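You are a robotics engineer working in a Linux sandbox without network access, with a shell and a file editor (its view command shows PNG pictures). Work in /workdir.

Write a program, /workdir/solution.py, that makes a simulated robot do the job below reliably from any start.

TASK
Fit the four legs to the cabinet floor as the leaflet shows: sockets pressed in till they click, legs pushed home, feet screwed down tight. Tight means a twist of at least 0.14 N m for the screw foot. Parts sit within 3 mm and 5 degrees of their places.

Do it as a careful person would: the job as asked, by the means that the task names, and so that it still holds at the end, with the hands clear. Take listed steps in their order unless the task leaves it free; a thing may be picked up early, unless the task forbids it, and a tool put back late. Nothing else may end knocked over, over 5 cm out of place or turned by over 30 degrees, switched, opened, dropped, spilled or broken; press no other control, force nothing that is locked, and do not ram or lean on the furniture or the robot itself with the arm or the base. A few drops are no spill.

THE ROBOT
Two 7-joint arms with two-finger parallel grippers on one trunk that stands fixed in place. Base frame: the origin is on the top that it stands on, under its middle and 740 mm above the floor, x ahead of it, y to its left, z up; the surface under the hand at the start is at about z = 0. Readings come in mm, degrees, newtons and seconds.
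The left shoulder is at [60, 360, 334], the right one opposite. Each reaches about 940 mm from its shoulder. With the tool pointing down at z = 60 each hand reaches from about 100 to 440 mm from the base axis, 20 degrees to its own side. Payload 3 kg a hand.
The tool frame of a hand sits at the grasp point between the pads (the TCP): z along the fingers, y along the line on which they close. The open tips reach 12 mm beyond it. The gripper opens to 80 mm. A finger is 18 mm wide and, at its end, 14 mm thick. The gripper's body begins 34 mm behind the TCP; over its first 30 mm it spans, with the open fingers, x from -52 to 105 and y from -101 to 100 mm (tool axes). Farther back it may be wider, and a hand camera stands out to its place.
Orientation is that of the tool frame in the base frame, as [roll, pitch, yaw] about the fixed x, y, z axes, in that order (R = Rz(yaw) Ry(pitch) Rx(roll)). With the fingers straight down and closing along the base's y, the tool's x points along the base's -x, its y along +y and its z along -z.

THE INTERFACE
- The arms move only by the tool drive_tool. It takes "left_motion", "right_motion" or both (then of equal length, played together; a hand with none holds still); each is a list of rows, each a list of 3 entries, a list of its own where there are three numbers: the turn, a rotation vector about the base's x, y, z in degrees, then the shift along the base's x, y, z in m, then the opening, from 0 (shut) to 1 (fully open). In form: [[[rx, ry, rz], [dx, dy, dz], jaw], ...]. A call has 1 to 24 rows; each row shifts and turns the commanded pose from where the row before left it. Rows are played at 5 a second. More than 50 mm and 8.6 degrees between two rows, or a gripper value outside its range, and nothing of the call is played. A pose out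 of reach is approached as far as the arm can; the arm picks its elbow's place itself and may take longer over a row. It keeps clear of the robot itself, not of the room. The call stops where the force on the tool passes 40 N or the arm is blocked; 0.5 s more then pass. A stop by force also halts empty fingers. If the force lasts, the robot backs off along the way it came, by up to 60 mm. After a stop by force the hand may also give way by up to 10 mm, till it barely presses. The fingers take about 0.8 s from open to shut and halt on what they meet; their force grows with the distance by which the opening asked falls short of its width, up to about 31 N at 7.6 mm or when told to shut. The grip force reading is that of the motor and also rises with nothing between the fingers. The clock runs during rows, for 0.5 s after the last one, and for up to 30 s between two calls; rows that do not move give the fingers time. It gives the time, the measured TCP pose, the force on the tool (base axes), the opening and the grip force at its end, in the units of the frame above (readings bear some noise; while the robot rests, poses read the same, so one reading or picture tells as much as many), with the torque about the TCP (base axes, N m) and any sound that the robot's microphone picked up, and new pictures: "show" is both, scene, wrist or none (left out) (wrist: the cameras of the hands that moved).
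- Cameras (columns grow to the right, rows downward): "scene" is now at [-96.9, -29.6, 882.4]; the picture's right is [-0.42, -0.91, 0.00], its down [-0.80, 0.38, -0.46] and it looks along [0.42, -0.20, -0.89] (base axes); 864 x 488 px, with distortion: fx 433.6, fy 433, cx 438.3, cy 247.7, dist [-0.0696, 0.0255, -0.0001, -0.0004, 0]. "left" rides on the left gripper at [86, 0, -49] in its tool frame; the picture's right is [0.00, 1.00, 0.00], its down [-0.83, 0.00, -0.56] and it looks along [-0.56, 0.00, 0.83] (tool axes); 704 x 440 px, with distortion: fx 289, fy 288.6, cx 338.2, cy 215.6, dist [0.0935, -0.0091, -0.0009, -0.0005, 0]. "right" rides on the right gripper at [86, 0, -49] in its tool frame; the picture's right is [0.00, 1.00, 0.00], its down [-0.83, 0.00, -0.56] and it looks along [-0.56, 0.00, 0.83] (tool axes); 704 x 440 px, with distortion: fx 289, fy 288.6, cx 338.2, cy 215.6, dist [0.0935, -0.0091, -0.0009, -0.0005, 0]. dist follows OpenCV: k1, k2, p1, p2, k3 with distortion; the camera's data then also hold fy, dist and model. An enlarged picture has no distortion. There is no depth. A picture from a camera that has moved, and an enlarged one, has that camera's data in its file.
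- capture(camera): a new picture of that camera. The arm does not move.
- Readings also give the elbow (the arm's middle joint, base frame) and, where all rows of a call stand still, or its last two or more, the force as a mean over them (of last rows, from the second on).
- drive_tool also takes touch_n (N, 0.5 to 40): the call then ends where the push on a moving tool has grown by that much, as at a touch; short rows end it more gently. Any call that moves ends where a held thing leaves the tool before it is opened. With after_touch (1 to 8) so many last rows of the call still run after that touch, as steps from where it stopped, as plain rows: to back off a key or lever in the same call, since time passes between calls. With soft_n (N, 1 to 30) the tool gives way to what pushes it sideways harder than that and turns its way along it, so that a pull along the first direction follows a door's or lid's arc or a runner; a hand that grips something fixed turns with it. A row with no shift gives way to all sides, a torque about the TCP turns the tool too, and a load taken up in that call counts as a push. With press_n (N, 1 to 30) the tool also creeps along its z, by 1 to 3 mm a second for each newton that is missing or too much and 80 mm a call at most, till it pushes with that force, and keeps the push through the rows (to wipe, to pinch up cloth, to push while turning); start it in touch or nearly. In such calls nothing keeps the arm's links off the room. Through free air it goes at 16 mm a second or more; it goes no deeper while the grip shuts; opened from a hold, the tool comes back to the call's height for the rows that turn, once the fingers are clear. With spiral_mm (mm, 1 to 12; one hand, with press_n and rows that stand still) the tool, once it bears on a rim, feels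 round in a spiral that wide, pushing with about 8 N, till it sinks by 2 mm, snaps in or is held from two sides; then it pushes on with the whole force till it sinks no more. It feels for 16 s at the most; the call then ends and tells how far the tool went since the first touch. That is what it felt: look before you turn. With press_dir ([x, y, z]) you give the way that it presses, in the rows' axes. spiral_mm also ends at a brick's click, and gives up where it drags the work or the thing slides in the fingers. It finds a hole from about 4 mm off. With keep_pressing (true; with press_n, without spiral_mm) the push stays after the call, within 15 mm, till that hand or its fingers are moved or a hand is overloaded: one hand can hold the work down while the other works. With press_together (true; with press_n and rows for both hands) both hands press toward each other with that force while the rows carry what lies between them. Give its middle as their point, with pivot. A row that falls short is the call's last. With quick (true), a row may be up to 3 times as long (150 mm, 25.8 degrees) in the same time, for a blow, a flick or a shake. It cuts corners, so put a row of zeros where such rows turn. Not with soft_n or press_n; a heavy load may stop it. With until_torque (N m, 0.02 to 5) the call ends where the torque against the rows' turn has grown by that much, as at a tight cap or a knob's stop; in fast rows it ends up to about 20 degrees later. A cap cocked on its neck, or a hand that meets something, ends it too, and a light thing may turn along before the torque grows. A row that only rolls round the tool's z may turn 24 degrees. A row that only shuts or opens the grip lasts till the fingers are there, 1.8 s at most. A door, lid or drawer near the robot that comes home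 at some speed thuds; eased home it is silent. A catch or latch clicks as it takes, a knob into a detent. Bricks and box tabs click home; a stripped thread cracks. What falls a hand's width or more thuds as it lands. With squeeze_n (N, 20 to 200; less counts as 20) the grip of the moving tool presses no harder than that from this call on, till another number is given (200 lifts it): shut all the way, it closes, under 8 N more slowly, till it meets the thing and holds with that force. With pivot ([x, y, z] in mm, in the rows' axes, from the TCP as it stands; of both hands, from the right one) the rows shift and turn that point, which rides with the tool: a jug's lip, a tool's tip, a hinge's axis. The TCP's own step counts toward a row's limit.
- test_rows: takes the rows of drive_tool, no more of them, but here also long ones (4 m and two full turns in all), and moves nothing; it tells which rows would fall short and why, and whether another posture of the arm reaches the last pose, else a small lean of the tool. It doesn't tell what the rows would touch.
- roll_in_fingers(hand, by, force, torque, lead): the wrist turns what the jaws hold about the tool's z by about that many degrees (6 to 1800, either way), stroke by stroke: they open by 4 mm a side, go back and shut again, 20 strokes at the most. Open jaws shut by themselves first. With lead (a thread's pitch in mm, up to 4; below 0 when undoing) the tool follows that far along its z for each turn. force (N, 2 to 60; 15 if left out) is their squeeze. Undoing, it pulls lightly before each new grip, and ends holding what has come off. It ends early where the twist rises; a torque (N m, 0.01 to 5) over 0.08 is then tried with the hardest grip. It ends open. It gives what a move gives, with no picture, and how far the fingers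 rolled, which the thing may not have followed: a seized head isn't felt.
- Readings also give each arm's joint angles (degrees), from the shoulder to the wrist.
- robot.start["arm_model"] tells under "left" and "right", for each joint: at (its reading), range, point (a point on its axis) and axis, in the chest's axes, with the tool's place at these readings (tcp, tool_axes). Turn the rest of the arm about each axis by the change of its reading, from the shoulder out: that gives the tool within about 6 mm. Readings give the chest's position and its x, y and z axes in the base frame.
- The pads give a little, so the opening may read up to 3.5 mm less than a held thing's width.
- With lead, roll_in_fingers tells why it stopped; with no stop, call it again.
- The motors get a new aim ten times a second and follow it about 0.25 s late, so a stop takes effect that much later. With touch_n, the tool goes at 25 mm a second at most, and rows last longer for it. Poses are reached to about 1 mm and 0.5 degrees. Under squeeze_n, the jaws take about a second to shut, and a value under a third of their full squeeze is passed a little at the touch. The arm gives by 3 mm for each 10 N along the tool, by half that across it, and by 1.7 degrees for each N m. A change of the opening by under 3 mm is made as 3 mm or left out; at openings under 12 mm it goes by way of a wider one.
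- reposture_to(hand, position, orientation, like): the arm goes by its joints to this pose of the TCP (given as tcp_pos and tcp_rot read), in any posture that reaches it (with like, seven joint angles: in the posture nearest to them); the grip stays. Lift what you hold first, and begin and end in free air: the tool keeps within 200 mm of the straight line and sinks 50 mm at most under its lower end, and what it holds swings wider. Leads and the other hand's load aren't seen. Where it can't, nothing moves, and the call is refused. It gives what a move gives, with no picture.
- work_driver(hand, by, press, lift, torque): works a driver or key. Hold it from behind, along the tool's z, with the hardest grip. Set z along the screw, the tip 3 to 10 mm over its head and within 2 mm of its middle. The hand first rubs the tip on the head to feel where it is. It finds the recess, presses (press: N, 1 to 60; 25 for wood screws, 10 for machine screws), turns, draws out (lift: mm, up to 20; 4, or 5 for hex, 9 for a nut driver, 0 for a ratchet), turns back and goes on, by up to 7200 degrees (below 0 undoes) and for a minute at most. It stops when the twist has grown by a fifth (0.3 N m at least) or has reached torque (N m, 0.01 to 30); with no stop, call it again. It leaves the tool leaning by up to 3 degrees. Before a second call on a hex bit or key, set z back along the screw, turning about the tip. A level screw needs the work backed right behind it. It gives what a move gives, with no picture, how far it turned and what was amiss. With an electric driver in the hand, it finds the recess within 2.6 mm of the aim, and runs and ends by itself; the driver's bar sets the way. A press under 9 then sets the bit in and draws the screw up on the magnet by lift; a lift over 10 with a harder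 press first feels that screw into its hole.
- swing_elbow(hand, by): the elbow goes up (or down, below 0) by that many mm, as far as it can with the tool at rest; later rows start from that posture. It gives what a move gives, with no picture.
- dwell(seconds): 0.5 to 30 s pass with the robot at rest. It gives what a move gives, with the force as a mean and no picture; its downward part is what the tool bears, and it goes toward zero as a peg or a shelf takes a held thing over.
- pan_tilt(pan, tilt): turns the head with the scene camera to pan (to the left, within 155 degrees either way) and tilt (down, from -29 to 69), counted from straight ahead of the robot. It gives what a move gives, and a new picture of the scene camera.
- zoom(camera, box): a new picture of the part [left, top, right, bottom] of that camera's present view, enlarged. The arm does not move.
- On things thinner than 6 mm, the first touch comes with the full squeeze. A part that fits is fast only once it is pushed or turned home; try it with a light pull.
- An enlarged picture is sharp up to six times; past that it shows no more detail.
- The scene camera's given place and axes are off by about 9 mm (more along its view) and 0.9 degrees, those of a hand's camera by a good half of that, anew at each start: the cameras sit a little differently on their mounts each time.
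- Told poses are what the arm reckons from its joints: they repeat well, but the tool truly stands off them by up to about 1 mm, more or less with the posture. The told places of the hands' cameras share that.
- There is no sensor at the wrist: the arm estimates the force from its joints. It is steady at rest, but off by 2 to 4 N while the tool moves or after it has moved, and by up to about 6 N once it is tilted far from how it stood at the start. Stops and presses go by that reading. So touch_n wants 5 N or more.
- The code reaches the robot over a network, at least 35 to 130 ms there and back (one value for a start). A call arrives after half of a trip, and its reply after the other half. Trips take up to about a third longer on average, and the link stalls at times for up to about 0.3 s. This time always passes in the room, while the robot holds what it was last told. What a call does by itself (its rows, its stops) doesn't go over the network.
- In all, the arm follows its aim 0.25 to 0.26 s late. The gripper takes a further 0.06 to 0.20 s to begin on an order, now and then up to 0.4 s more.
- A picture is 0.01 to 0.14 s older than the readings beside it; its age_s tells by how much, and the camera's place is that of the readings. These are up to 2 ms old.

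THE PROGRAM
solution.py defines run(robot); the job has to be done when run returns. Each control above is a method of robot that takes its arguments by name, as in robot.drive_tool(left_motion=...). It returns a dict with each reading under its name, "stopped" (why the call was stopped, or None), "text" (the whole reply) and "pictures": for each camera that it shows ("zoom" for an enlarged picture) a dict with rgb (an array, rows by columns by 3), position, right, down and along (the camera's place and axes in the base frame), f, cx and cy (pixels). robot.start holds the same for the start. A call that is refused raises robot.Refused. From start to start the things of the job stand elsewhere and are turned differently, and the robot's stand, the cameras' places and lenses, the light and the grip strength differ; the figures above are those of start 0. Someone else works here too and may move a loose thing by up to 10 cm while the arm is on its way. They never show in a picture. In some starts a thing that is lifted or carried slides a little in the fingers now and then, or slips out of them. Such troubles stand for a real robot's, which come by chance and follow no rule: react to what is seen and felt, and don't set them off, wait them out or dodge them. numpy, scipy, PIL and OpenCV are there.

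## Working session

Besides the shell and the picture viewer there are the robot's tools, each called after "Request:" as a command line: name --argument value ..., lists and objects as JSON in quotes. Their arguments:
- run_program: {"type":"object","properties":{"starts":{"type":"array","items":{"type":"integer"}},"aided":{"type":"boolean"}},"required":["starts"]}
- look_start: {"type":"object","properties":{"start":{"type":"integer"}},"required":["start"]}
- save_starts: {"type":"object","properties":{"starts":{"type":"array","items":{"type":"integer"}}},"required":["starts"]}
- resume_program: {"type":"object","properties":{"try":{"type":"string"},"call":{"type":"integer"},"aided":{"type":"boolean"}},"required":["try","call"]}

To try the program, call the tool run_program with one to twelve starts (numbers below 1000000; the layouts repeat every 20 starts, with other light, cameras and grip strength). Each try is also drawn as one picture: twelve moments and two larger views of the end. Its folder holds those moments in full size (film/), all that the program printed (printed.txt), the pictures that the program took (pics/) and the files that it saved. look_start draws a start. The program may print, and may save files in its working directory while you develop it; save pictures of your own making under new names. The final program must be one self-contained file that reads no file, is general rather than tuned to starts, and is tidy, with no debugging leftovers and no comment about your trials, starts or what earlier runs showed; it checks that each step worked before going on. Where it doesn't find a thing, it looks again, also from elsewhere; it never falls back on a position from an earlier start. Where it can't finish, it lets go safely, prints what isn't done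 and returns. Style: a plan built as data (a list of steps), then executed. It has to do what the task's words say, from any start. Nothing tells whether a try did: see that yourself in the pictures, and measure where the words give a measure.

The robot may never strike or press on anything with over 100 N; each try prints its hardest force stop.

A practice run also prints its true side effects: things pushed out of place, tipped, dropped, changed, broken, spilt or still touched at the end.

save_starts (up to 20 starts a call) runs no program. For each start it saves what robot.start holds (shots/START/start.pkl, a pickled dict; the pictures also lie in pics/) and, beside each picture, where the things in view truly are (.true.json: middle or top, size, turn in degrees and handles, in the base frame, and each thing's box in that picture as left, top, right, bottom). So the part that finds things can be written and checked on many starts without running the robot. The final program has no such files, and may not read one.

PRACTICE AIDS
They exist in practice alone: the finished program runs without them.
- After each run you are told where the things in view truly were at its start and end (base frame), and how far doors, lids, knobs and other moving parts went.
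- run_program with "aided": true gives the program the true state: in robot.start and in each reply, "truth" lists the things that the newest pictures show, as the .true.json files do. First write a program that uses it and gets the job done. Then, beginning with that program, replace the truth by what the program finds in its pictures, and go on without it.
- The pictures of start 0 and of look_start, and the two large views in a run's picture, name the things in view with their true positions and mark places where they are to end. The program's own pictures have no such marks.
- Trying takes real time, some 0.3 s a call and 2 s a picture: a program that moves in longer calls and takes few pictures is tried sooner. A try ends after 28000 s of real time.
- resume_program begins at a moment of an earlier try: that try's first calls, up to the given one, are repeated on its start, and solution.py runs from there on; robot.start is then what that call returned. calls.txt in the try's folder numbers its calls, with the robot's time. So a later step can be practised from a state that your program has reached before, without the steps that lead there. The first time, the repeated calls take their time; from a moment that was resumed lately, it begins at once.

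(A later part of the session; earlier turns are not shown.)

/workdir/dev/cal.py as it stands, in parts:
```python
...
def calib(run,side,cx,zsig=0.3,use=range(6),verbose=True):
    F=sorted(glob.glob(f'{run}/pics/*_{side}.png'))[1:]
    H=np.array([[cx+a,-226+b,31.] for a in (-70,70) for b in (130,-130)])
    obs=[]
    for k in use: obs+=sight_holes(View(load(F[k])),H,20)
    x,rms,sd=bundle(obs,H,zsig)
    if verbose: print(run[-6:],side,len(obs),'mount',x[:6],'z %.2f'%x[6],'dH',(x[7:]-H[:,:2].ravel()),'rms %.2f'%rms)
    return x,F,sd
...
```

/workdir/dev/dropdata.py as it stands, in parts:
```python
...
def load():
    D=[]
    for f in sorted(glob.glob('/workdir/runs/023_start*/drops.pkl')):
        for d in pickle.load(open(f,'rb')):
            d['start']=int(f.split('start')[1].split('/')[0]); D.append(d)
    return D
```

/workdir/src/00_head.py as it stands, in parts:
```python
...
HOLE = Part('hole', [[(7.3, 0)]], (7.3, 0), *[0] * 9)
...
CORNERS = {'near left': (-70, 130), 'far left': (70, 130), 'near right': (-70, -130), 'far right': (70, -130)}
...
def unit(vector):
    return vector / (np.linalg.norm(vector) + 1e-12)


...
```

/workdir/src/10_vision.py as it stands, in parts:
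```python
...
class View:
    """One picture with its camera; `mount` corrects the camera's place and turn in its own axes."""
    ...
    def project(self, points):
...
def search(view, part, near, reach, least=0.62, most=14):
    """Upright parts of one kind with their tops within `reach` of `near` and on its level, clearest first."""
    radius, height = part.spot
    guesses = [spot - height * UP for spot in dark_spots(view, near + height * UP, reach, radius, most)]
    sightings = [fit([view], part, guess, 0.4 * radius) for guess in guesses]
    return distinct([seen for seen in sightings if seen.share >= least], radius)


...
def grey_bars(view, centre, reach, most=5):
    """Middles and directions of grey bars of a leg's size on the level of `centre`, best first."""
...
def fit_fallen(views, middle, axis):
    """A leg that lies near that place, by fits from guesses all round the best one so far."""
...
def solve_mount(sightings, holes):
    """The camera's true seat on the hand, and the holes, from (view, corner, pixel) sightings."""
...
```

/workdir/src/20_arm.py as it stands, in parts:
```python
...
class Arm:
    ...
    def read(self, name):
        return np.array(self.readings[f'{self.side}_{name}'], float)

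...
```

View /workdir/runs/028_start67/film.png

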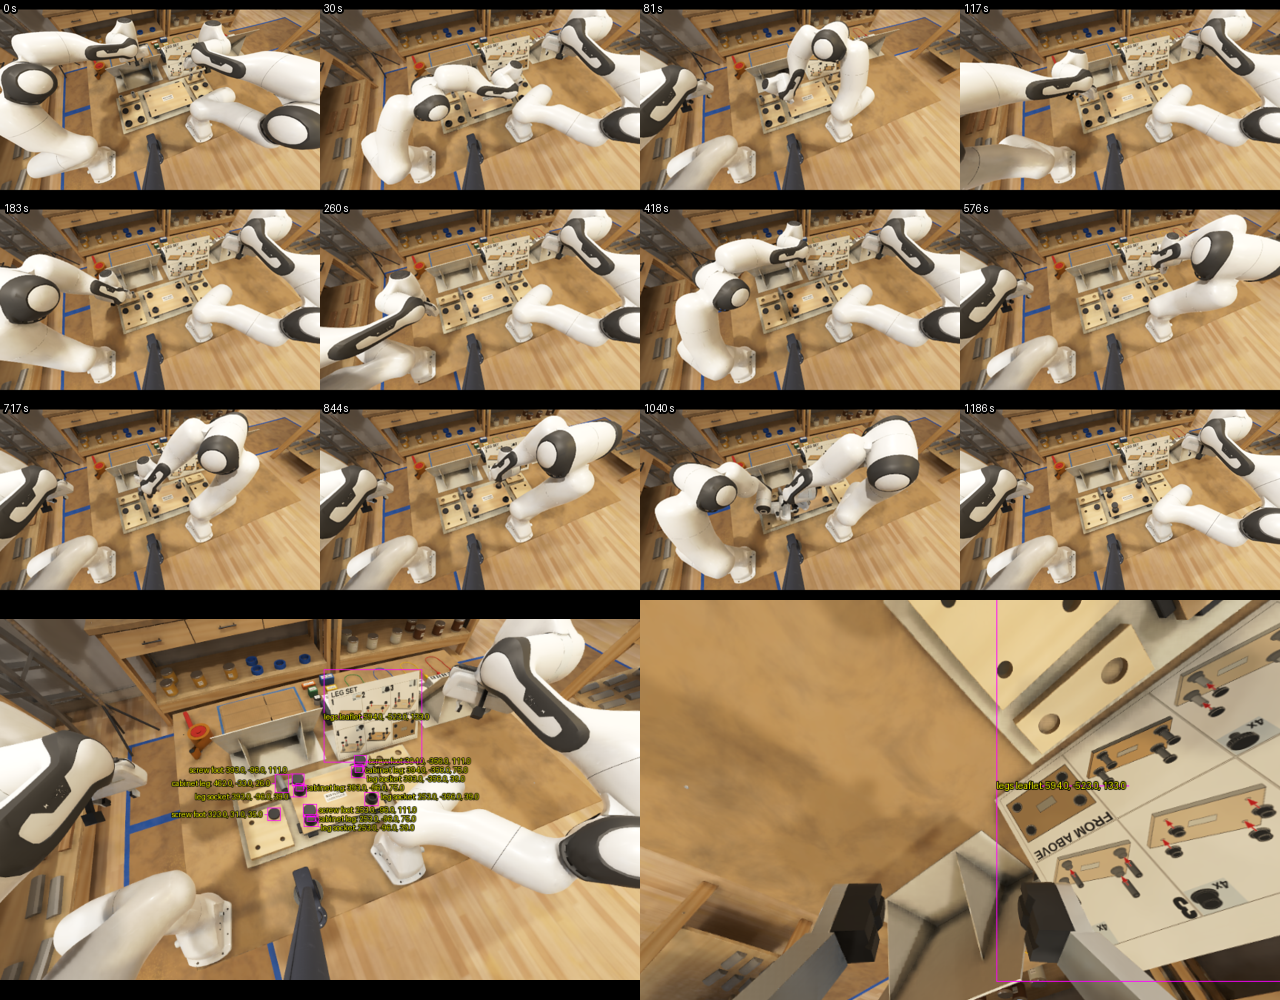

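```bash
cd /workdir; ls runs/028_start67 runs/028_start67/film; ls runs/028_start67/pics | grep png | wc -l; grep -n "left the tool" runs/028_start*/calls.txt | cut -c1-300; tail -12 runs/028_start71/calls.txt | cut -c1-400; cat dev/picof.py
```

```text
runs/028_start67:
calls.txt
film
film.png
pics
printed.txt
solution.py

runs/028_start67/film:
00_0s.png
01_30s.png
02_81s.png
03_117s.png
04_183s.png
05_260s.png
06_418s.png
07_576s.png
08_717s.png
09_844s.png
10_1040s.png
11_1186s.png
156
589 940.0 s reposture_to
590 940.9 s drive_tool
591 941.0 s capture
592 942.0 s drive_tool
593 944.7 s reposture_to
594 947.1 s reposture_to
595 948.1 s drive_tool
596 948.1 s capture
597 950.2 s reposture_to
598 951.2 s drive_tool
599 951.2 s capture
600 953.9 s reposture_to
import glob,re,json,numpy as np
from PIL import Image
def picof(d,call):
    L=open(d+'/log.txt').read().split('\n')
    P=[f for f in sorted(glob.glob(d+'/pics/*.png'),key=lambda f:int(f.split('/')[-1].split('_')[0])) if '/000_' not in f and 'scene' not in f]
    C=[int(x.split()[0]) for x in L if re.match(r'\d+ capture (left|right)',x)]
    return P[C.index(call)]
```

```bash
cd /workdir && ls runs/028_start67/pics | grep png | sed -n 30,90p | tr '\n' ' '; grep -n "capture" runs/028_start67/calls.txt | sed -n 28,80p | tr '\n' ';'
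```

```text
146_left.png 160_left.png 164_left.png 172_left.png 184_left.png 187_left.png 197_left.png 199_left.png 201_left.png 203_left.png 206_left.png 210_left.png 212_left.png 214_left.png 216_left.png 219_left.png 221_left.png 223_left.png 225_left.png 228_left.png 230_left.png 232_left.png 234_left.png 237_left.png 239_left.png 241_left.png 243_left.png 245_left.png 248_left.png 250_left.png 252_left.png 254_left.png 256_left.png 259_left.png 261_left.png 263_left.png 265_left.png 267_left.png 270_left.png 272_left.png 274_left.png 278_left.png 280_left.png 282_left.png 285_left.png 288_left.png 291_left.png 293_left.png 295_left.png 297_left.png 300_left.png 302_left.png 304_left.png 306_left.png 308_left.png 310_left.png 313_left.png 315_left.png 317_left.png 319_left.png 321_left.png 138:138 179.9 s capture;145:145 188.3 s capture;155:155 203.7 s capture;158:158 206.2 s capture;167:167 218.6 s capture;169:169 220.2 s capture;171:171 222.0 s capture;173:173 223.9 s capture;176:176 226.7 s capture;179:179 229.5 s capture;181:181 232.9 s capture;183:183 236.1 s capture;185:185 239.2 s capture;187:187 245.1 s capture;189:189 248.1 s capture;191:191 251.4 s capture;193:193 257.5 s capture;195:195 260.4 s capture;197:197 263.7 s capture;199:199 270.1 s capture;201:201 273.2 s capture;203:203 276.4 s capture;205:205 280.1 s capture;207:207 283.5 s capture;209:209 286.6 s capture;211:211 289.8 s capture;213:213 295.6 s capture;215:215 298.5 s capture;217:217 301.6 s capture;219:219 307.9 s capture;221:221 311.1 s capture;223:223 314.2 s capture;225:225 318.1 s capture;227:227 321.6 s capture;229:229 324.5 s capture;231:231 327.6 s capture;233:233 333.4 s capture;235:235 336.3 s capture;237:237 339.4 s capture;241:241 346.6 s capture;243:243 348.1 s capture;245:245 350.1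 s capture;247:247 352.2 s capture;250:250 355.2 s capture;253:253 358.0 s capture;255:255 361.4 s capture;257:257 364.6 s capture;259:259 367.7 s capture;261:261 373.7 s capture;263:263 376.6 s capture;265:265 379.9 s capture;267:267 386.1 s capture;269:269 389.1 s capture;
```

```bash
cd /workdir && python3 - <<'EOF'
from PIL import Image, ImageDraw
ids=[187,197,199,201,203,206,210,212,214,216,219,221,223,225,228,230]
W,H=470,294
im=Image.new('RGB',(W*4,H*4))
for k,i in enumerate(ids):
    p=Image.open(f'runs/028_start67/pics/{i}_left.png').resize((W,H))
    ImageDraw.Draw(p).text((4,4),str(i),fill=(255,0,0))
    im.paste(p,((k%4)*W,(k//4)*H))
im.save('/tmp/m67.png')
EOF
cat runs/028_start67/pics/210_left.json
```

```text
{"position": [273.3, 131.1, 331.0], "right": [0.7323, 0.6809, 0.0019], "down": [0.659, -0.7094, 0.2499], "along": [0.1716, -0.1818, -0.9682], "f": 289.0, "cx": 338.2, "cy": 215.6, "fy": 288.6, "dist": [0.0935, -0.0091, -0.0009, -0.0005, 0], "model": "radial", "age_s": 0.025}
```

View /tmp/m67.png

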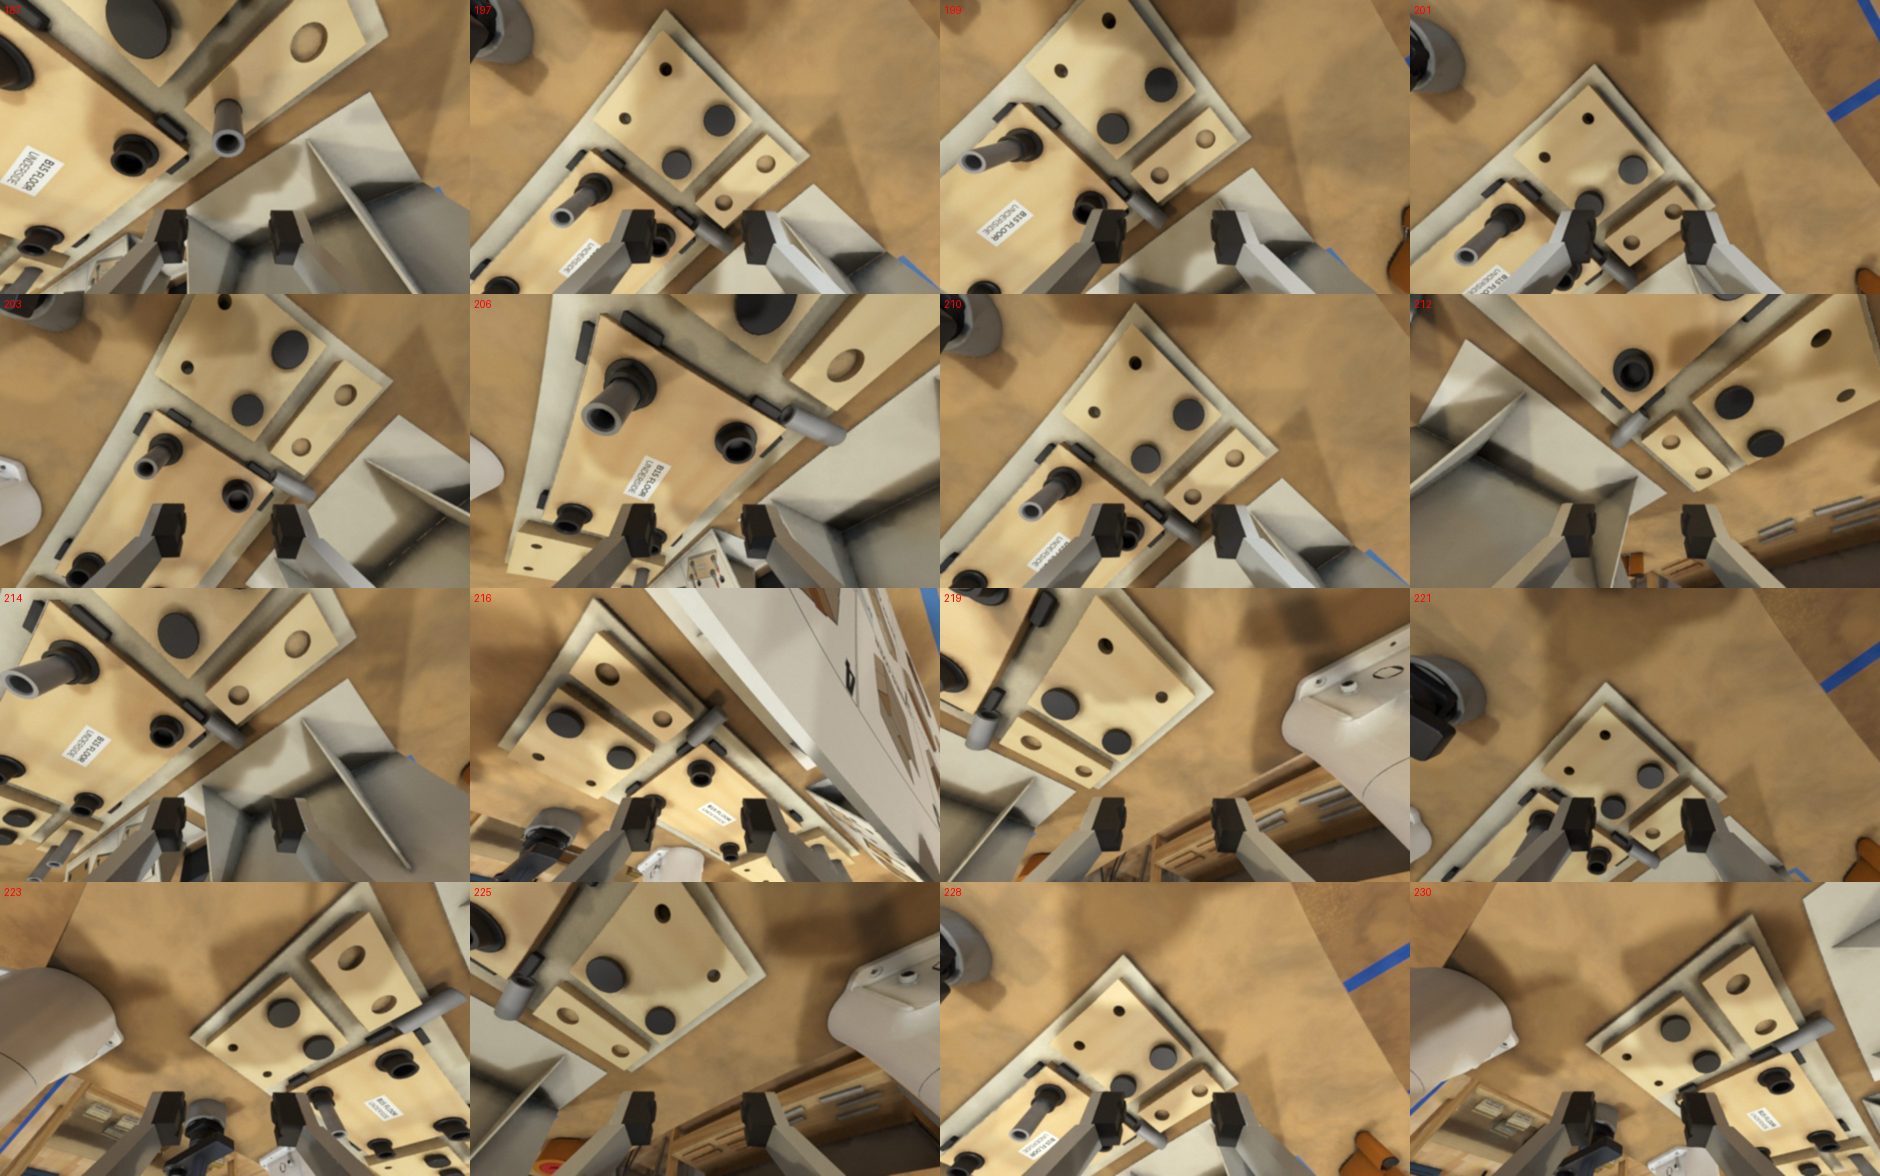

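```bash
cd /workdir && ls dev; cat dev/build.sh; cat dev/e10.py; grep -l "left the tool" runs/*/printed.txt | xargs -I{} sh -c 'echo {}; cut -c1-120 {} | head -8'
```

```text
base.py
build.sh
cal.py
cam.py
d1.py
dd1.py
dd2.py
dd3.py
dd4.py
dd5.py
dd6.py
dropdata.py
duo.py
duo2.py
e1.py
e10.py
e2.py
e3.py
e4.py
e5.py
e6.py
e7.py
e8.py
e9.py
final.py
hook.py
ih2.py
inhand.py
kin.py
kin2.py
last.sh
mkres.py
mock.py
mont.py
paths.py
picof.py
search.py
slides.py
solution_v024.py
src_v024
sub.py
tight.py
tw.py
vt.py
#!/bin/bash
cd /workdir; cat src/00_head.py src/10_vision.py src/20_arm.py src/30_job.py dev/hook.py $1 > solution.py; python3 -m py_compile solution.py && wc -l solution.py


def run(robot):
    """dev: drop one leg a side, go on till the legs are fitted"""
    global _LOG, _R
    _LOG = open('log.txt', 'w'); _R = _Robot(robot)
    job = Job(_R)
    rng = np.random.default_rng(int(abs(robot.start['pictures']['scene']['position'][0]) * 1000))
    todo = {'left': int(rng.integers(2)), 'right': int(rng.integers(2))}
    pick = job.pick; MODE = rng.random() < 0.4; todo['first'] = todo['left'] == 0
    def bad_pick(arm, part):
        if part is not LEG: return pick(arm, part)
        todo[arm.side] -= 1
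        if todo[arm.side] != -1: return pick(arm, part)
        def drop(height):
            if arm.side == 'left' and MODE:
                p = arm.pos; d = np.array([0, -45 if p[1] > 80 else 45, 0]) * (1 if False else 1)
                if todo['first'] : d = np.array([0, 25 if p[1] > 80 else -25, 0]) * 1.3
                arm.move(p + 25 * UP); arm.move(p + 25 * UP + d, within=1); arm.touch_down(p[2]); arm.set_jaws(44); arm.move(arm.pos + 90 * UP)
                arm.set_jaws(0); LOG('STOOD', arm.side); return
            h = rng.uniform(45, 80); s = rng.normal(0, 2.0, 2); t = rng.normal(0, 1.0, 2)
            rows = [arm.row(turn=[*t, 0], shift=[*(s * i), h / 2]) for i in (0, 1)]
            arm.jaw = 0.55
            arm.drive(rows + [arm.row(shift=UP * (105 - h) / 2)] * 2 + [arm.row()] * 3)
            arm.set_jaws(0); LOG('DROPPED', arm.side)
        grips = arm.grips
        def g(part):
            arm.rise = drop; return True
        arm.grips = g
        try: pick(arm, part)
        finally: del arm.grips; arm.__dict__.pop('rise', None)
    job.pick = bad_pick
    for step in make_plan()[:13]:
        LOG('STEP', step.title)
        if not job.attempt(step): print('Not done', step.title)
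    job.clear_hands()
runs/018_start0/printed.txt
the left arm was stopped: stopped in row 4 (left hand): the held thing left the tool; the commanded pose is now the meas
the leg slipped out of the fingers
runs/018_start11/printed.txt
the right arm was stopped: stopped in row 4 (right hand): the held thing left the tool; the commanded pose is now the me
the leg slipped out of the fingers
runs/018_start3/printed.txt
the right arm was stopped: stopped in row 4 (right hand): the held thing left the tool; the commanded pose is now the me
the leg slipped out of the fingers
runs/022_start20/printed.txt
Trying to push home the near left leg: the left arm was stopped: stopped in row 5 (left hand): the held thing left the t
Trying to push home the near right leg: no loose leg is in sight.
Trying to push home the near right leg: no loose leg is in sight.
Trying to push home the near right leg: no loose leg is in sight.
Not done: push home the near right leg.
Not done: set on the near right foot.
Not done: screw down the near right foot.
Not done: tighten the near right foot.
runs/026_start50/printed.txt
Trying to push home the near left leg: the left arm was stopped: stopped in row 4 (left hand): the held thing left the t
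Trying to push home the near left leg: the leg slipped out of the fingers.
Trying to push home the far right leg: the leg slipped out of the fingers.
Trying to push home the far right leg: no loose leg is in sight, standing or lying.
Trying to push home the far right leg: no loose leg is in sight, standing or lying.
Not done push home the far right leg
runs/028_start67/printed.txt
Trying to push home the near right leg: the left arm was stopped: stopped in row 4 (left hand): the held thing left the 
Trying to push home the near right leg: no loose leg is in sight, standing or lying.
Trying to push home the near right leg: no loose leg is in sight, standing or lying.
Not done: push home the near right leg.
Trying to push home the far left leg: the right arm was stopped: stopped in row 4 (right hand): the held thing left the 
Not done: set on the near right foot.
Not done: screw down the near right foot.
Not done: tighten the near right foot.
runs/028_start74/printed.txt
Trying to push home the near left leg: the left arm was stopped: stopped in row 4 (left hand): the held thing left the t
All four legs are fitted and their feet are tight.
runs/028_start75/printed.txt
Trying to push home the near right leg: the left arm was stopped: stopped in row 4 (left hand): the held thing left the 
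All four legs are fitted and their feet are tight.
```

```bash
cd /workdir && cat dev/dropdata.py dev/dd6.py dev/hook.py; grep -n "leg" runs/018_start0/log.txt | head -5; ls runs | sed 's/_start.*//' | uniq -c | tr '\n' ' '
```

```text
import pickle,glob,sys,numpy as np
np.set_printoptions(suppress=True,precision=1,linewidth=200)
ns={"LOG":lambda *a:None}
exec(''.join(open(f'/workdir/src/{n}.py').read() for n in ('00_head','10_vision')),ns)
globals().update({k:v for k,v in ns.items() if not k.startswith('__')})
def load():
    D=[]
    for f in sorted(glob.glob('/workdir/runs/023_start*/drops.pkl')):
        for d in pickle.load(open(f,'rb')):
            d['start']=int(f.split('start')[1].split('/')[0]); D.append(d)
    return D
from dropdata import *
from PIL import Image
import re,json
tiles=[]
for d in sorted(glob.glob('/workdir/runs/025*')):
    L=open(d+'/log.txt').read().split('\n')
    P=[f for f in sorted(glob.glob(d+'/pics/*.png')) if '/000_' not in f and 'scene' not in f]
    for i,l in enumerate(L):
        if l.startswith('# end') and L[i-1].startswith('# fallen'):
            n=len([x for x in L[:i] if re.match(r'\d+ capture',x)])
            for f in P[n-3:n]:
                tiles.append(Image.open(f).crop((288,166,388,266)).resize((300,300),Image.BICUBIC))
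M=Image.new('RGB',(1800,300*((len(tiles)+5)//6)))
for i,im in enumerate(tiles): M.paste(im,(i%6*300,i//6*300))
M.save('/tmp/ends.png')


# ================= dev hooks
np.set_printoptions(suppress=True, precision=1, linewidth=250)
_LOG = None; _R = None
def LOG(*a):
    print('#', *[round(float(x), 2) if isinstance(x, (float, np.floating)) else x for x in a], file=_LOG, flush=True)
def HELD(arm, hold):
    LOG('HELD', hold.part.name, 'expected centre', arm.pos + arm.turn.apply(hold.top - hold.axis * hold.part.length / 2))
    import pickle
    with open('held.pkl', 'ab') as f: pickle.dump(dict(n=_R.n, side=arm.side, mount=arm.mount, pos=arm.pos, R=arm.turn.as_matrix(), part=hold.part.name, top=hold.top, axis=hold.axis, truth=_R.truth), f)
class _Robot:
    def __init__(s, robot): s.r = robot; s.start = robot.start; s.Refused = robot.Refused; s.n = 0; s.last = robot.start; s.truth = []
    def __getattr__(s, name):
        def f(**k):
            s.n += 1
            try: r = getattr(s.r, name)(**k)
            except s.Refused as e:
                print(s.n, name, 'REFUSED', e, file=_LOG, flush=True); raise
            h = k.get('hand') or ('left' if 'left_motion' in k else 'right' if 'right_motion' in k else k.get('camera'))
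            ex = [l for l in r.get('text', '').split('\n') if not l.startswith(("stops so far", 'left_', 'right_', 't:', 'chest', 'head pan', 'left joints allow', 'right joints allow', 'taken'))]
            if name == 'test_rows': print(s.n, name, r['text'][:100], file=_LOG, flush=True)
            elif name == 'pan_tilt': print(s.n, name, file=_LOG, flush=True)
            elif name == 'capture':
                with open('caps.pkl', 'ab') as f: __import__('pickle').dump(dict(n=s.n, side=h, pos=r['pictures'][h]['position'], truth=r.get('truth')), f)
                s.truth = [t for t in r.get('truth', []) if t['name'] in ('cabinet leg', 'leg socket', 'screw foot')]
                p = np.array(s.last[h + '_tcp_pos']) if h != 'scene' else np.zeros(3)
                T = sorted(s.truth, key=lambda t: np.hypot(*(np.array(t['centre']) - p)[:2]))[:3]
                print(s.n, 'capture', h, *[f"{t['name'].split()[-1]} {t['centre']} y{t.get('yaw')} t{t.get('tilt')};" for t in T if np.hypot(*(np.array(t['centre']) - p)[:2]) < 85], file=_LOG, flush=True)
            elif h in ('left', 'right') and h + '_tcp_pos' in r:
                s.last = r
                o = {a: b for a, b in k.items() if a in ('touch_n', 'press_n', 'spiral_mm')}
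                print(s.n, name[:5], h[0].upper(), len(k.get(h + '_motion', [])), o or '', 't', r['t'], r[h + '_tcp_pos'], r[h + '_tcp_rot'], 'F', r[h + '_force'], 'Tz', r[h + '_torque'][2], 'w', r[h + '_width'], 'q', np.round(r[h + '_joint angles']).astype(int), *[e[:150] for e in ex], file=_LOG, flush=True)
            else: print(s.n, name, file=_LOG, flush=True)
            return r
        return f
_run = run
def run(robot):
    global _LOG, _R
    _LOG = open('log.txt', 'w'); _R = _Robot(robot)
    _run(_R)
44:# stock leg [ 425.9 -575.3] 0.86 leg [ 426.  -480.2] 0.88 foot [ 320.9 -575.1] 1.00 foot [ 320.8 -480.4] 0.98 socket [ 322.6 -480.5] 0.92 socket [ 216.  -575.3] 1.00 socket [ 215.9 -480.4] 1.00
55:46 capture right socket [446.0, -54.0, 136.0] y-14.0 t0; leg [426.0, 29.0, 62.0] y-90.0 t0;
100:# stock leg [426.5  28.2] 0.99 foot [321.2  28.5] 0.96 leg [426.4 123.5] 0.96 socket [216.4  28.3] 1.00 foot [321.1 123.4] 1.00 socket [322.7 123.1] 0.98 socket [216.2 123. ] 1.00
157:# STEP fit_part left leg near left
161:122 capture left leg [426.0, 124.0, 62.0] y-90.0 t0;
      1 002       1 003       1 004       1 005       1 006       1 007       1 008       1 009       1 010       1 011       1 012       4 013       6 014       4 015       4 016       1 017      12 018       1 019       1 020       5 021       6 022      10 023       4 024       6 025       6 026      12 027      12 028 
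```

```bash
cd /workdir && cat dev/mkres.py; ls runs/028_start67/pics | grep png | sort -n | head -16 | tr '\n' ' '; cat > dev/replay.py <<'EOF'
import glob, json, sys, numpy as np
from PIL import Image
np.set_printoptions(suppress=True, precision=1, linewidth=200)
ns = {"LOG": lambda *a: None}
exec(''.join(open(f'/workdir/src/{n}.py').read() for n in ('00_head', '10_vision')), ns)
globals().update({k: v for k, v in ns.items() if not k.startswith('__')})
def pic(f):
    j = json.load(open(f.replace('.png', '.json'))); j['rgb'] = np.array(Image.open(f).convert('RGB'))
    for k in ('position', 'right', 'down', 'along'): j[k] = np.array(j[k])
    return j
def files(d, side):
    return [f for f in sorted(glob.glob(d + f'/pics/*_{side}.png'), key=lambda f: int(f.split('/')[-1].split('_')[0])) if '/000_' not in f]
def mount_of(d, side, cx):
    holes = {n: np.array([cx + a, -226 + b, 31.0]) for n, (a, b) in CORNERS.items()}
    F = files(d, side)[1:7] if side == 'left' else files(d, side)[:6]
    S = []
    for f in F:
        v = View(pic(f))
        for n, h in holes.items():
            if unit(v.eye - h)[2] > 0.53:
                S += [(v, n, v.project(s.top)) for s in search(v, HOLE, h, 25, 0.8)[:1]]
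    return solve_mount(S, holes)
EOF
cd dev && python3 - <<'EOF'
from replay import *
d='/workdir/runs/028_start67'
m,h,s=mount_of(d,'left',321); print(m,s)
V=lambda i: View(pic(f'{d}/pics/{i}_left.png'),m)
ov=V(210)
for mid,ax in grey_bars(ov,np.array([321,74,48.]),148):
    f=fit_fallen([ov],mid,ax); print(mid,ax,f.top,f.axis*100,f.share)
    g=fit_fallen([V(212),V(214),V(216)],mid,ax); print('   ',g.top,g.axis*100,g.share)
g=fit_fallen([V(212),V(214),V(216)],np.array([462,-33,26.]),np.array([1,0.08,0])); print('   ',g.top,g.axis*100,g.share)
EOF
```

```text
"""print the head of a dev run() that restores a Job from a try's log"""
import sys,re
import numpy as np
from numpy import array
def state(log):
    mounts={}; holes=None
    for l in open(log):
        m=re.match(r'# mount (\w+) \[([^\]]*)\] \S+ \d+ (\{.*\})',l)
        if m: mounts[m[1]]=[float(a) for a in m[2].split()]; holes={k:v.tolist() for k,v in eval(m[3]).items()}
    return mounts,holes
if __name__=='__main__':
    mounts,holes=state(f'runs/{sys.argv[1]}/log.txt')
    print(f'''

def restored(robot):
    global _LOG, _R
    _LOG = open('log.txt', 'w'); _R = _Robot(robot)
    job = Job(_R)
    for side, m in {mounts}.items(): job.arms[side].mount = np.array(m)
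    job.holes = {{k: np.array(v) for k, v in {holes}.items()}}
    return job
''')
000_left.png 000_right.png 000_scene.png 006_scene.png 008_left.png 015_left.png 017_left.png 020_left.png 022_left.png 025_left.png 027_left.png 032_right.png 034_right.png 037_right.png 039_right.png 042_right.png [-0.9 -0.  -0.9  0.  -0.3 -0.3] 0.16913925170414487
[455. -20.  48.] [1. 0. 0.] [466.3 -29.   30.9] [ 96.6  -7.1 -24.9] 0.7708333333333334
    [459.5 -25.   42.1] [ 90.7 -11.7 -40.4] 0.5174825174825175
[247. 168.  48.] [1. 0. 0.] [228.2 173.9  19.5] [98.9 -1.  14.6] 0.6770833333333334
    [244.7 170.6  44.4] [100.    1.6  -1.7] 0.21739130434782608
[193. -66.  48.] [0. 1. 0.] [206.6 -59.9  95.9] [-2.5 99.8 -5.7] 0.6145833333333334
    [192.1 -29.7  49.9] [ 3.9 99.9  1.3] 0.15862068965517243
[411. 170.  48.] [1. 0. 0.] [426.4 173.5  23.9] [99.5 -0.9 10.4] 0.6666666666666666
    [415.8 171.5  43.6] [99.8 -0.9  5.4] 0.2793103448275862
[231. -16.  48.] [-1.   0.2  0. ] [224.1 -33.7   4.4] [-90.1  18.3  39.3] 0.5833333333333334
    [254.8 -14.   52.7] [-99.9  -0.9  -3.3] 0.3159722222222222
    [461.4 -33.8  24.1] [99.2 11.9  4.1] 0.7083333333333334
```

```bash
cd /workdir && python3 - <<'EOF'
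from PIL import Image
a=Image.open('runs/028_start67/film/11_1186s.png'); print(a.size)
w,h=a.size
a=a.crop((int(w*.28),int(h*.1),int(w*.72),int(h*.72))).resize((1000,800),Image.BICUBIC)
b=Image.open('runs/028_start67/pics/216_left.png'); c=Image.open('runs/028_start67/pics/212_left.png')
M=Image.new('RGB',(1704,880)); M.paste(a,(0,0)); M.paste(b,(1000,0)); M.paste(c,(1000,440)); M.save('/tmp/c.png')
EOF
ls shots | head -30; python3 -c "
import json,glob
for t in json.load(open(glob.glob('/workdir/shots/1/pics/*scene.true.json')[0])): print(t)" | cut -c1-330 | grep -v "cabinet leg\|socket\|screw foot"
```

```text
(640, 400)
0
1
10
11
12
13
14
15
16
17
18
19
2
3
4
5
6
7
8
9
time_s
things
```

View /tmp/c.png

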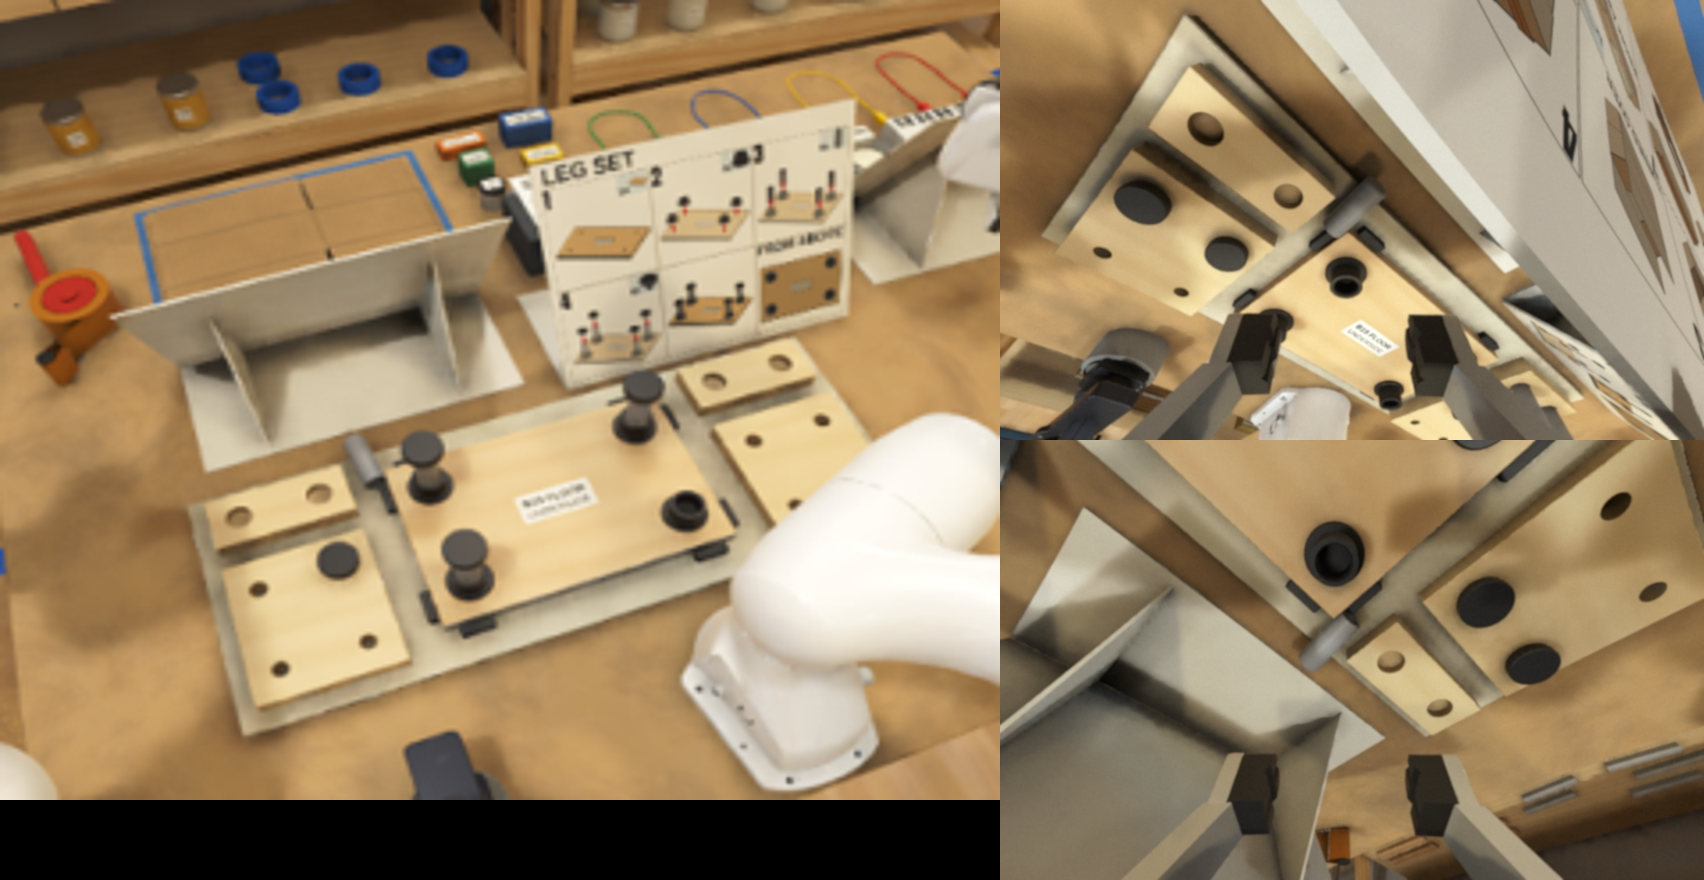

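```bash
cd /workdir && python3 -c "
import json,glob
for s in (1,2,7):
  for t in json.load(open(glob.glob(f'/workdir/shots/{s}/pics/*scene.true.json')[0]))['things']:
    if 'leaflet' in t['name'] or 'floor' in t['name'] or 'board' in t['name']: print(t)" | cut -c1-330; for i in 210 212 214 216 219 221 223 225; do python3 -c "
import json;j=json.load(open('/workdir/runs/028_start67/pics/${i}_left.json'));print($i,j['position'],j['along'])"; done; cat dev/dd5.py | head -40
```

```text
{'name': 'carton leaflet', 'centre': [676.0, -55.0, 133.0], 'size': [420.0, 193.0, 265.0], 'yaw': 90.0, 'tilt': 0, 'foot_top_z': [0.0, 265.0], 'box': [270, 83, 439, 217]}
{'name': 'legs leaflet', 'centre': [649.0, -567.0, 133.0], 'size': [420.0, 193.0, 265.0], 'yaw': -88.0, 'tilt': 0, 'foot_top_z': [0.0, 265.0], 'box': [450, 17, 617, 175]}
{'name': 'cabinet floor', 'centre': [371.0, -226.0, 22.0], 'size': [350.0, 230.0, 19.0], 'yaw': -90.0, 'tilt': 0, 'foot_top_z': [12.0, 31.0], 'box': [368, 181, 537, 306]}
{'name': 'legs kit board', 'centre': [371.0, -226.0, 18.0], 'size': [820.0, 320.0, 36.0], 'yaw': -90.0, 'tilt': 0, 'foot_top_z': [0.0, 36.0], 'box': [271, 155, 622, 359]}
{'name': 'carton leaflet', 'centre': [626.0, -55.0, 133.0], 'size': [420.0, 193.0, 265.0], 'yaw': 90.0, 'tilt': 0, 'foot_top_z': [0.0, 265.0], 'box': [291, 106, 467, 220]}
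{'name': 'legs leaflet', 'centre': [597.0, -532.0, 133.0], 'size': [420.0, 193.0, 265.0], 'yaw': -91.0, 'tilt': 0, 'foot_top_z': [0.0, 265.0], 'box': [467, 68, 616, 189]}
{'name': 'cabinet floor', 'centre': [321.0, -226.0, 22.0], 'size': [350.0, 230.0, 19.0], 'yaw': -90.0, 'tilt': 0, 'foot_top_z': [12.0, 31.0], 'box': [402, 194, 549, 303]}
{'name': 'legs kit board', 'centre': [321.0, -226.0, 18.0], 'size': [820.0, 320.0, 36.0], 'yaw': -90.0, 'tilt': 0, 'foot_top_z': [0.0, 36.0], 'box': [317, 170, 626, 347]}
{'name': 'carton leaflet', 'centre': [626.0, -55.0, 133.0], 'size': [420.0, 193.0, 265.0], 'yaw': 90.0, 'tilt': 0, 'foot_top_z': [0.0, 265.0], 'box': [296, 110, 467, 220]}
{'name': 'legs leaflet', 'centre': [594.0, -523.0, 133.0], 'size': [420.0, 193.0, 265.0], 'yaw': -90.0, 'tilt': 0, 'foot_top_z': [0.0, 265.0], 'box': [464, 73, 615, 194]}
210 [273.3, 131.1, 331.0] [0.1716, -0.1818, -0.9682]
212 [339.4, -141.5, 296.0] [0.3862, 0.4065, -0.828]
214 [333.5, 97.1, 296.1] [0.408, -0.3911, -0.8249]
216 [573.1, 102.3, 295.5] [-0.3927, -0.4078, -0.8244]
219 [127.8, 50.4, 295.6] [0.4022, 0.3928, -0.827]
221 [168.1, 249.8, 325.6] [0.2654, -0.2702, -0.9255]
223 [368.8, 287.1, 295.9] [-0.4027, -0.3947, -0.8259]
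225 [171.5, 40.7, 295.5] [0.3705, 0.4231, -0.827]
from dropdata import *
D=load()
for d in D:
    if d['tag']==('survey',300,0):
        v=View(d['picture'],d['mount']); H=d['holes']; mid=np.mean(list(H.values()),0)
        sg=1 if d['side']=='left' else -1
        spot=mid+[0,sg*300,17]
        T=[t for t in d['truth'] if t['name']=='cabinet leg' and np.abs(np.array(t['centre'])-spot)[:2].max()<200]
        out=[]
        for c,ax in grey_bars(v,spot,int(sys.argv[1])):
            f=fit_fallen([v],c,ax)
            e=[np.linalg.norm((c-t['centre'])[:2]) for t in T]
            k=int(np.argmin(e)) if e else None
            lab=f"T{T[k]['tilt']}/{e[k]:.0f}" if e and e[k]<30 else f'--{(c-mid)[:2].round()}'
            out.append(f'{lab} f{f.share:.2f}')
        print(d['start'],d['side'][0],[t['tilt'] for t in T],'|',' | '.join(out))
```

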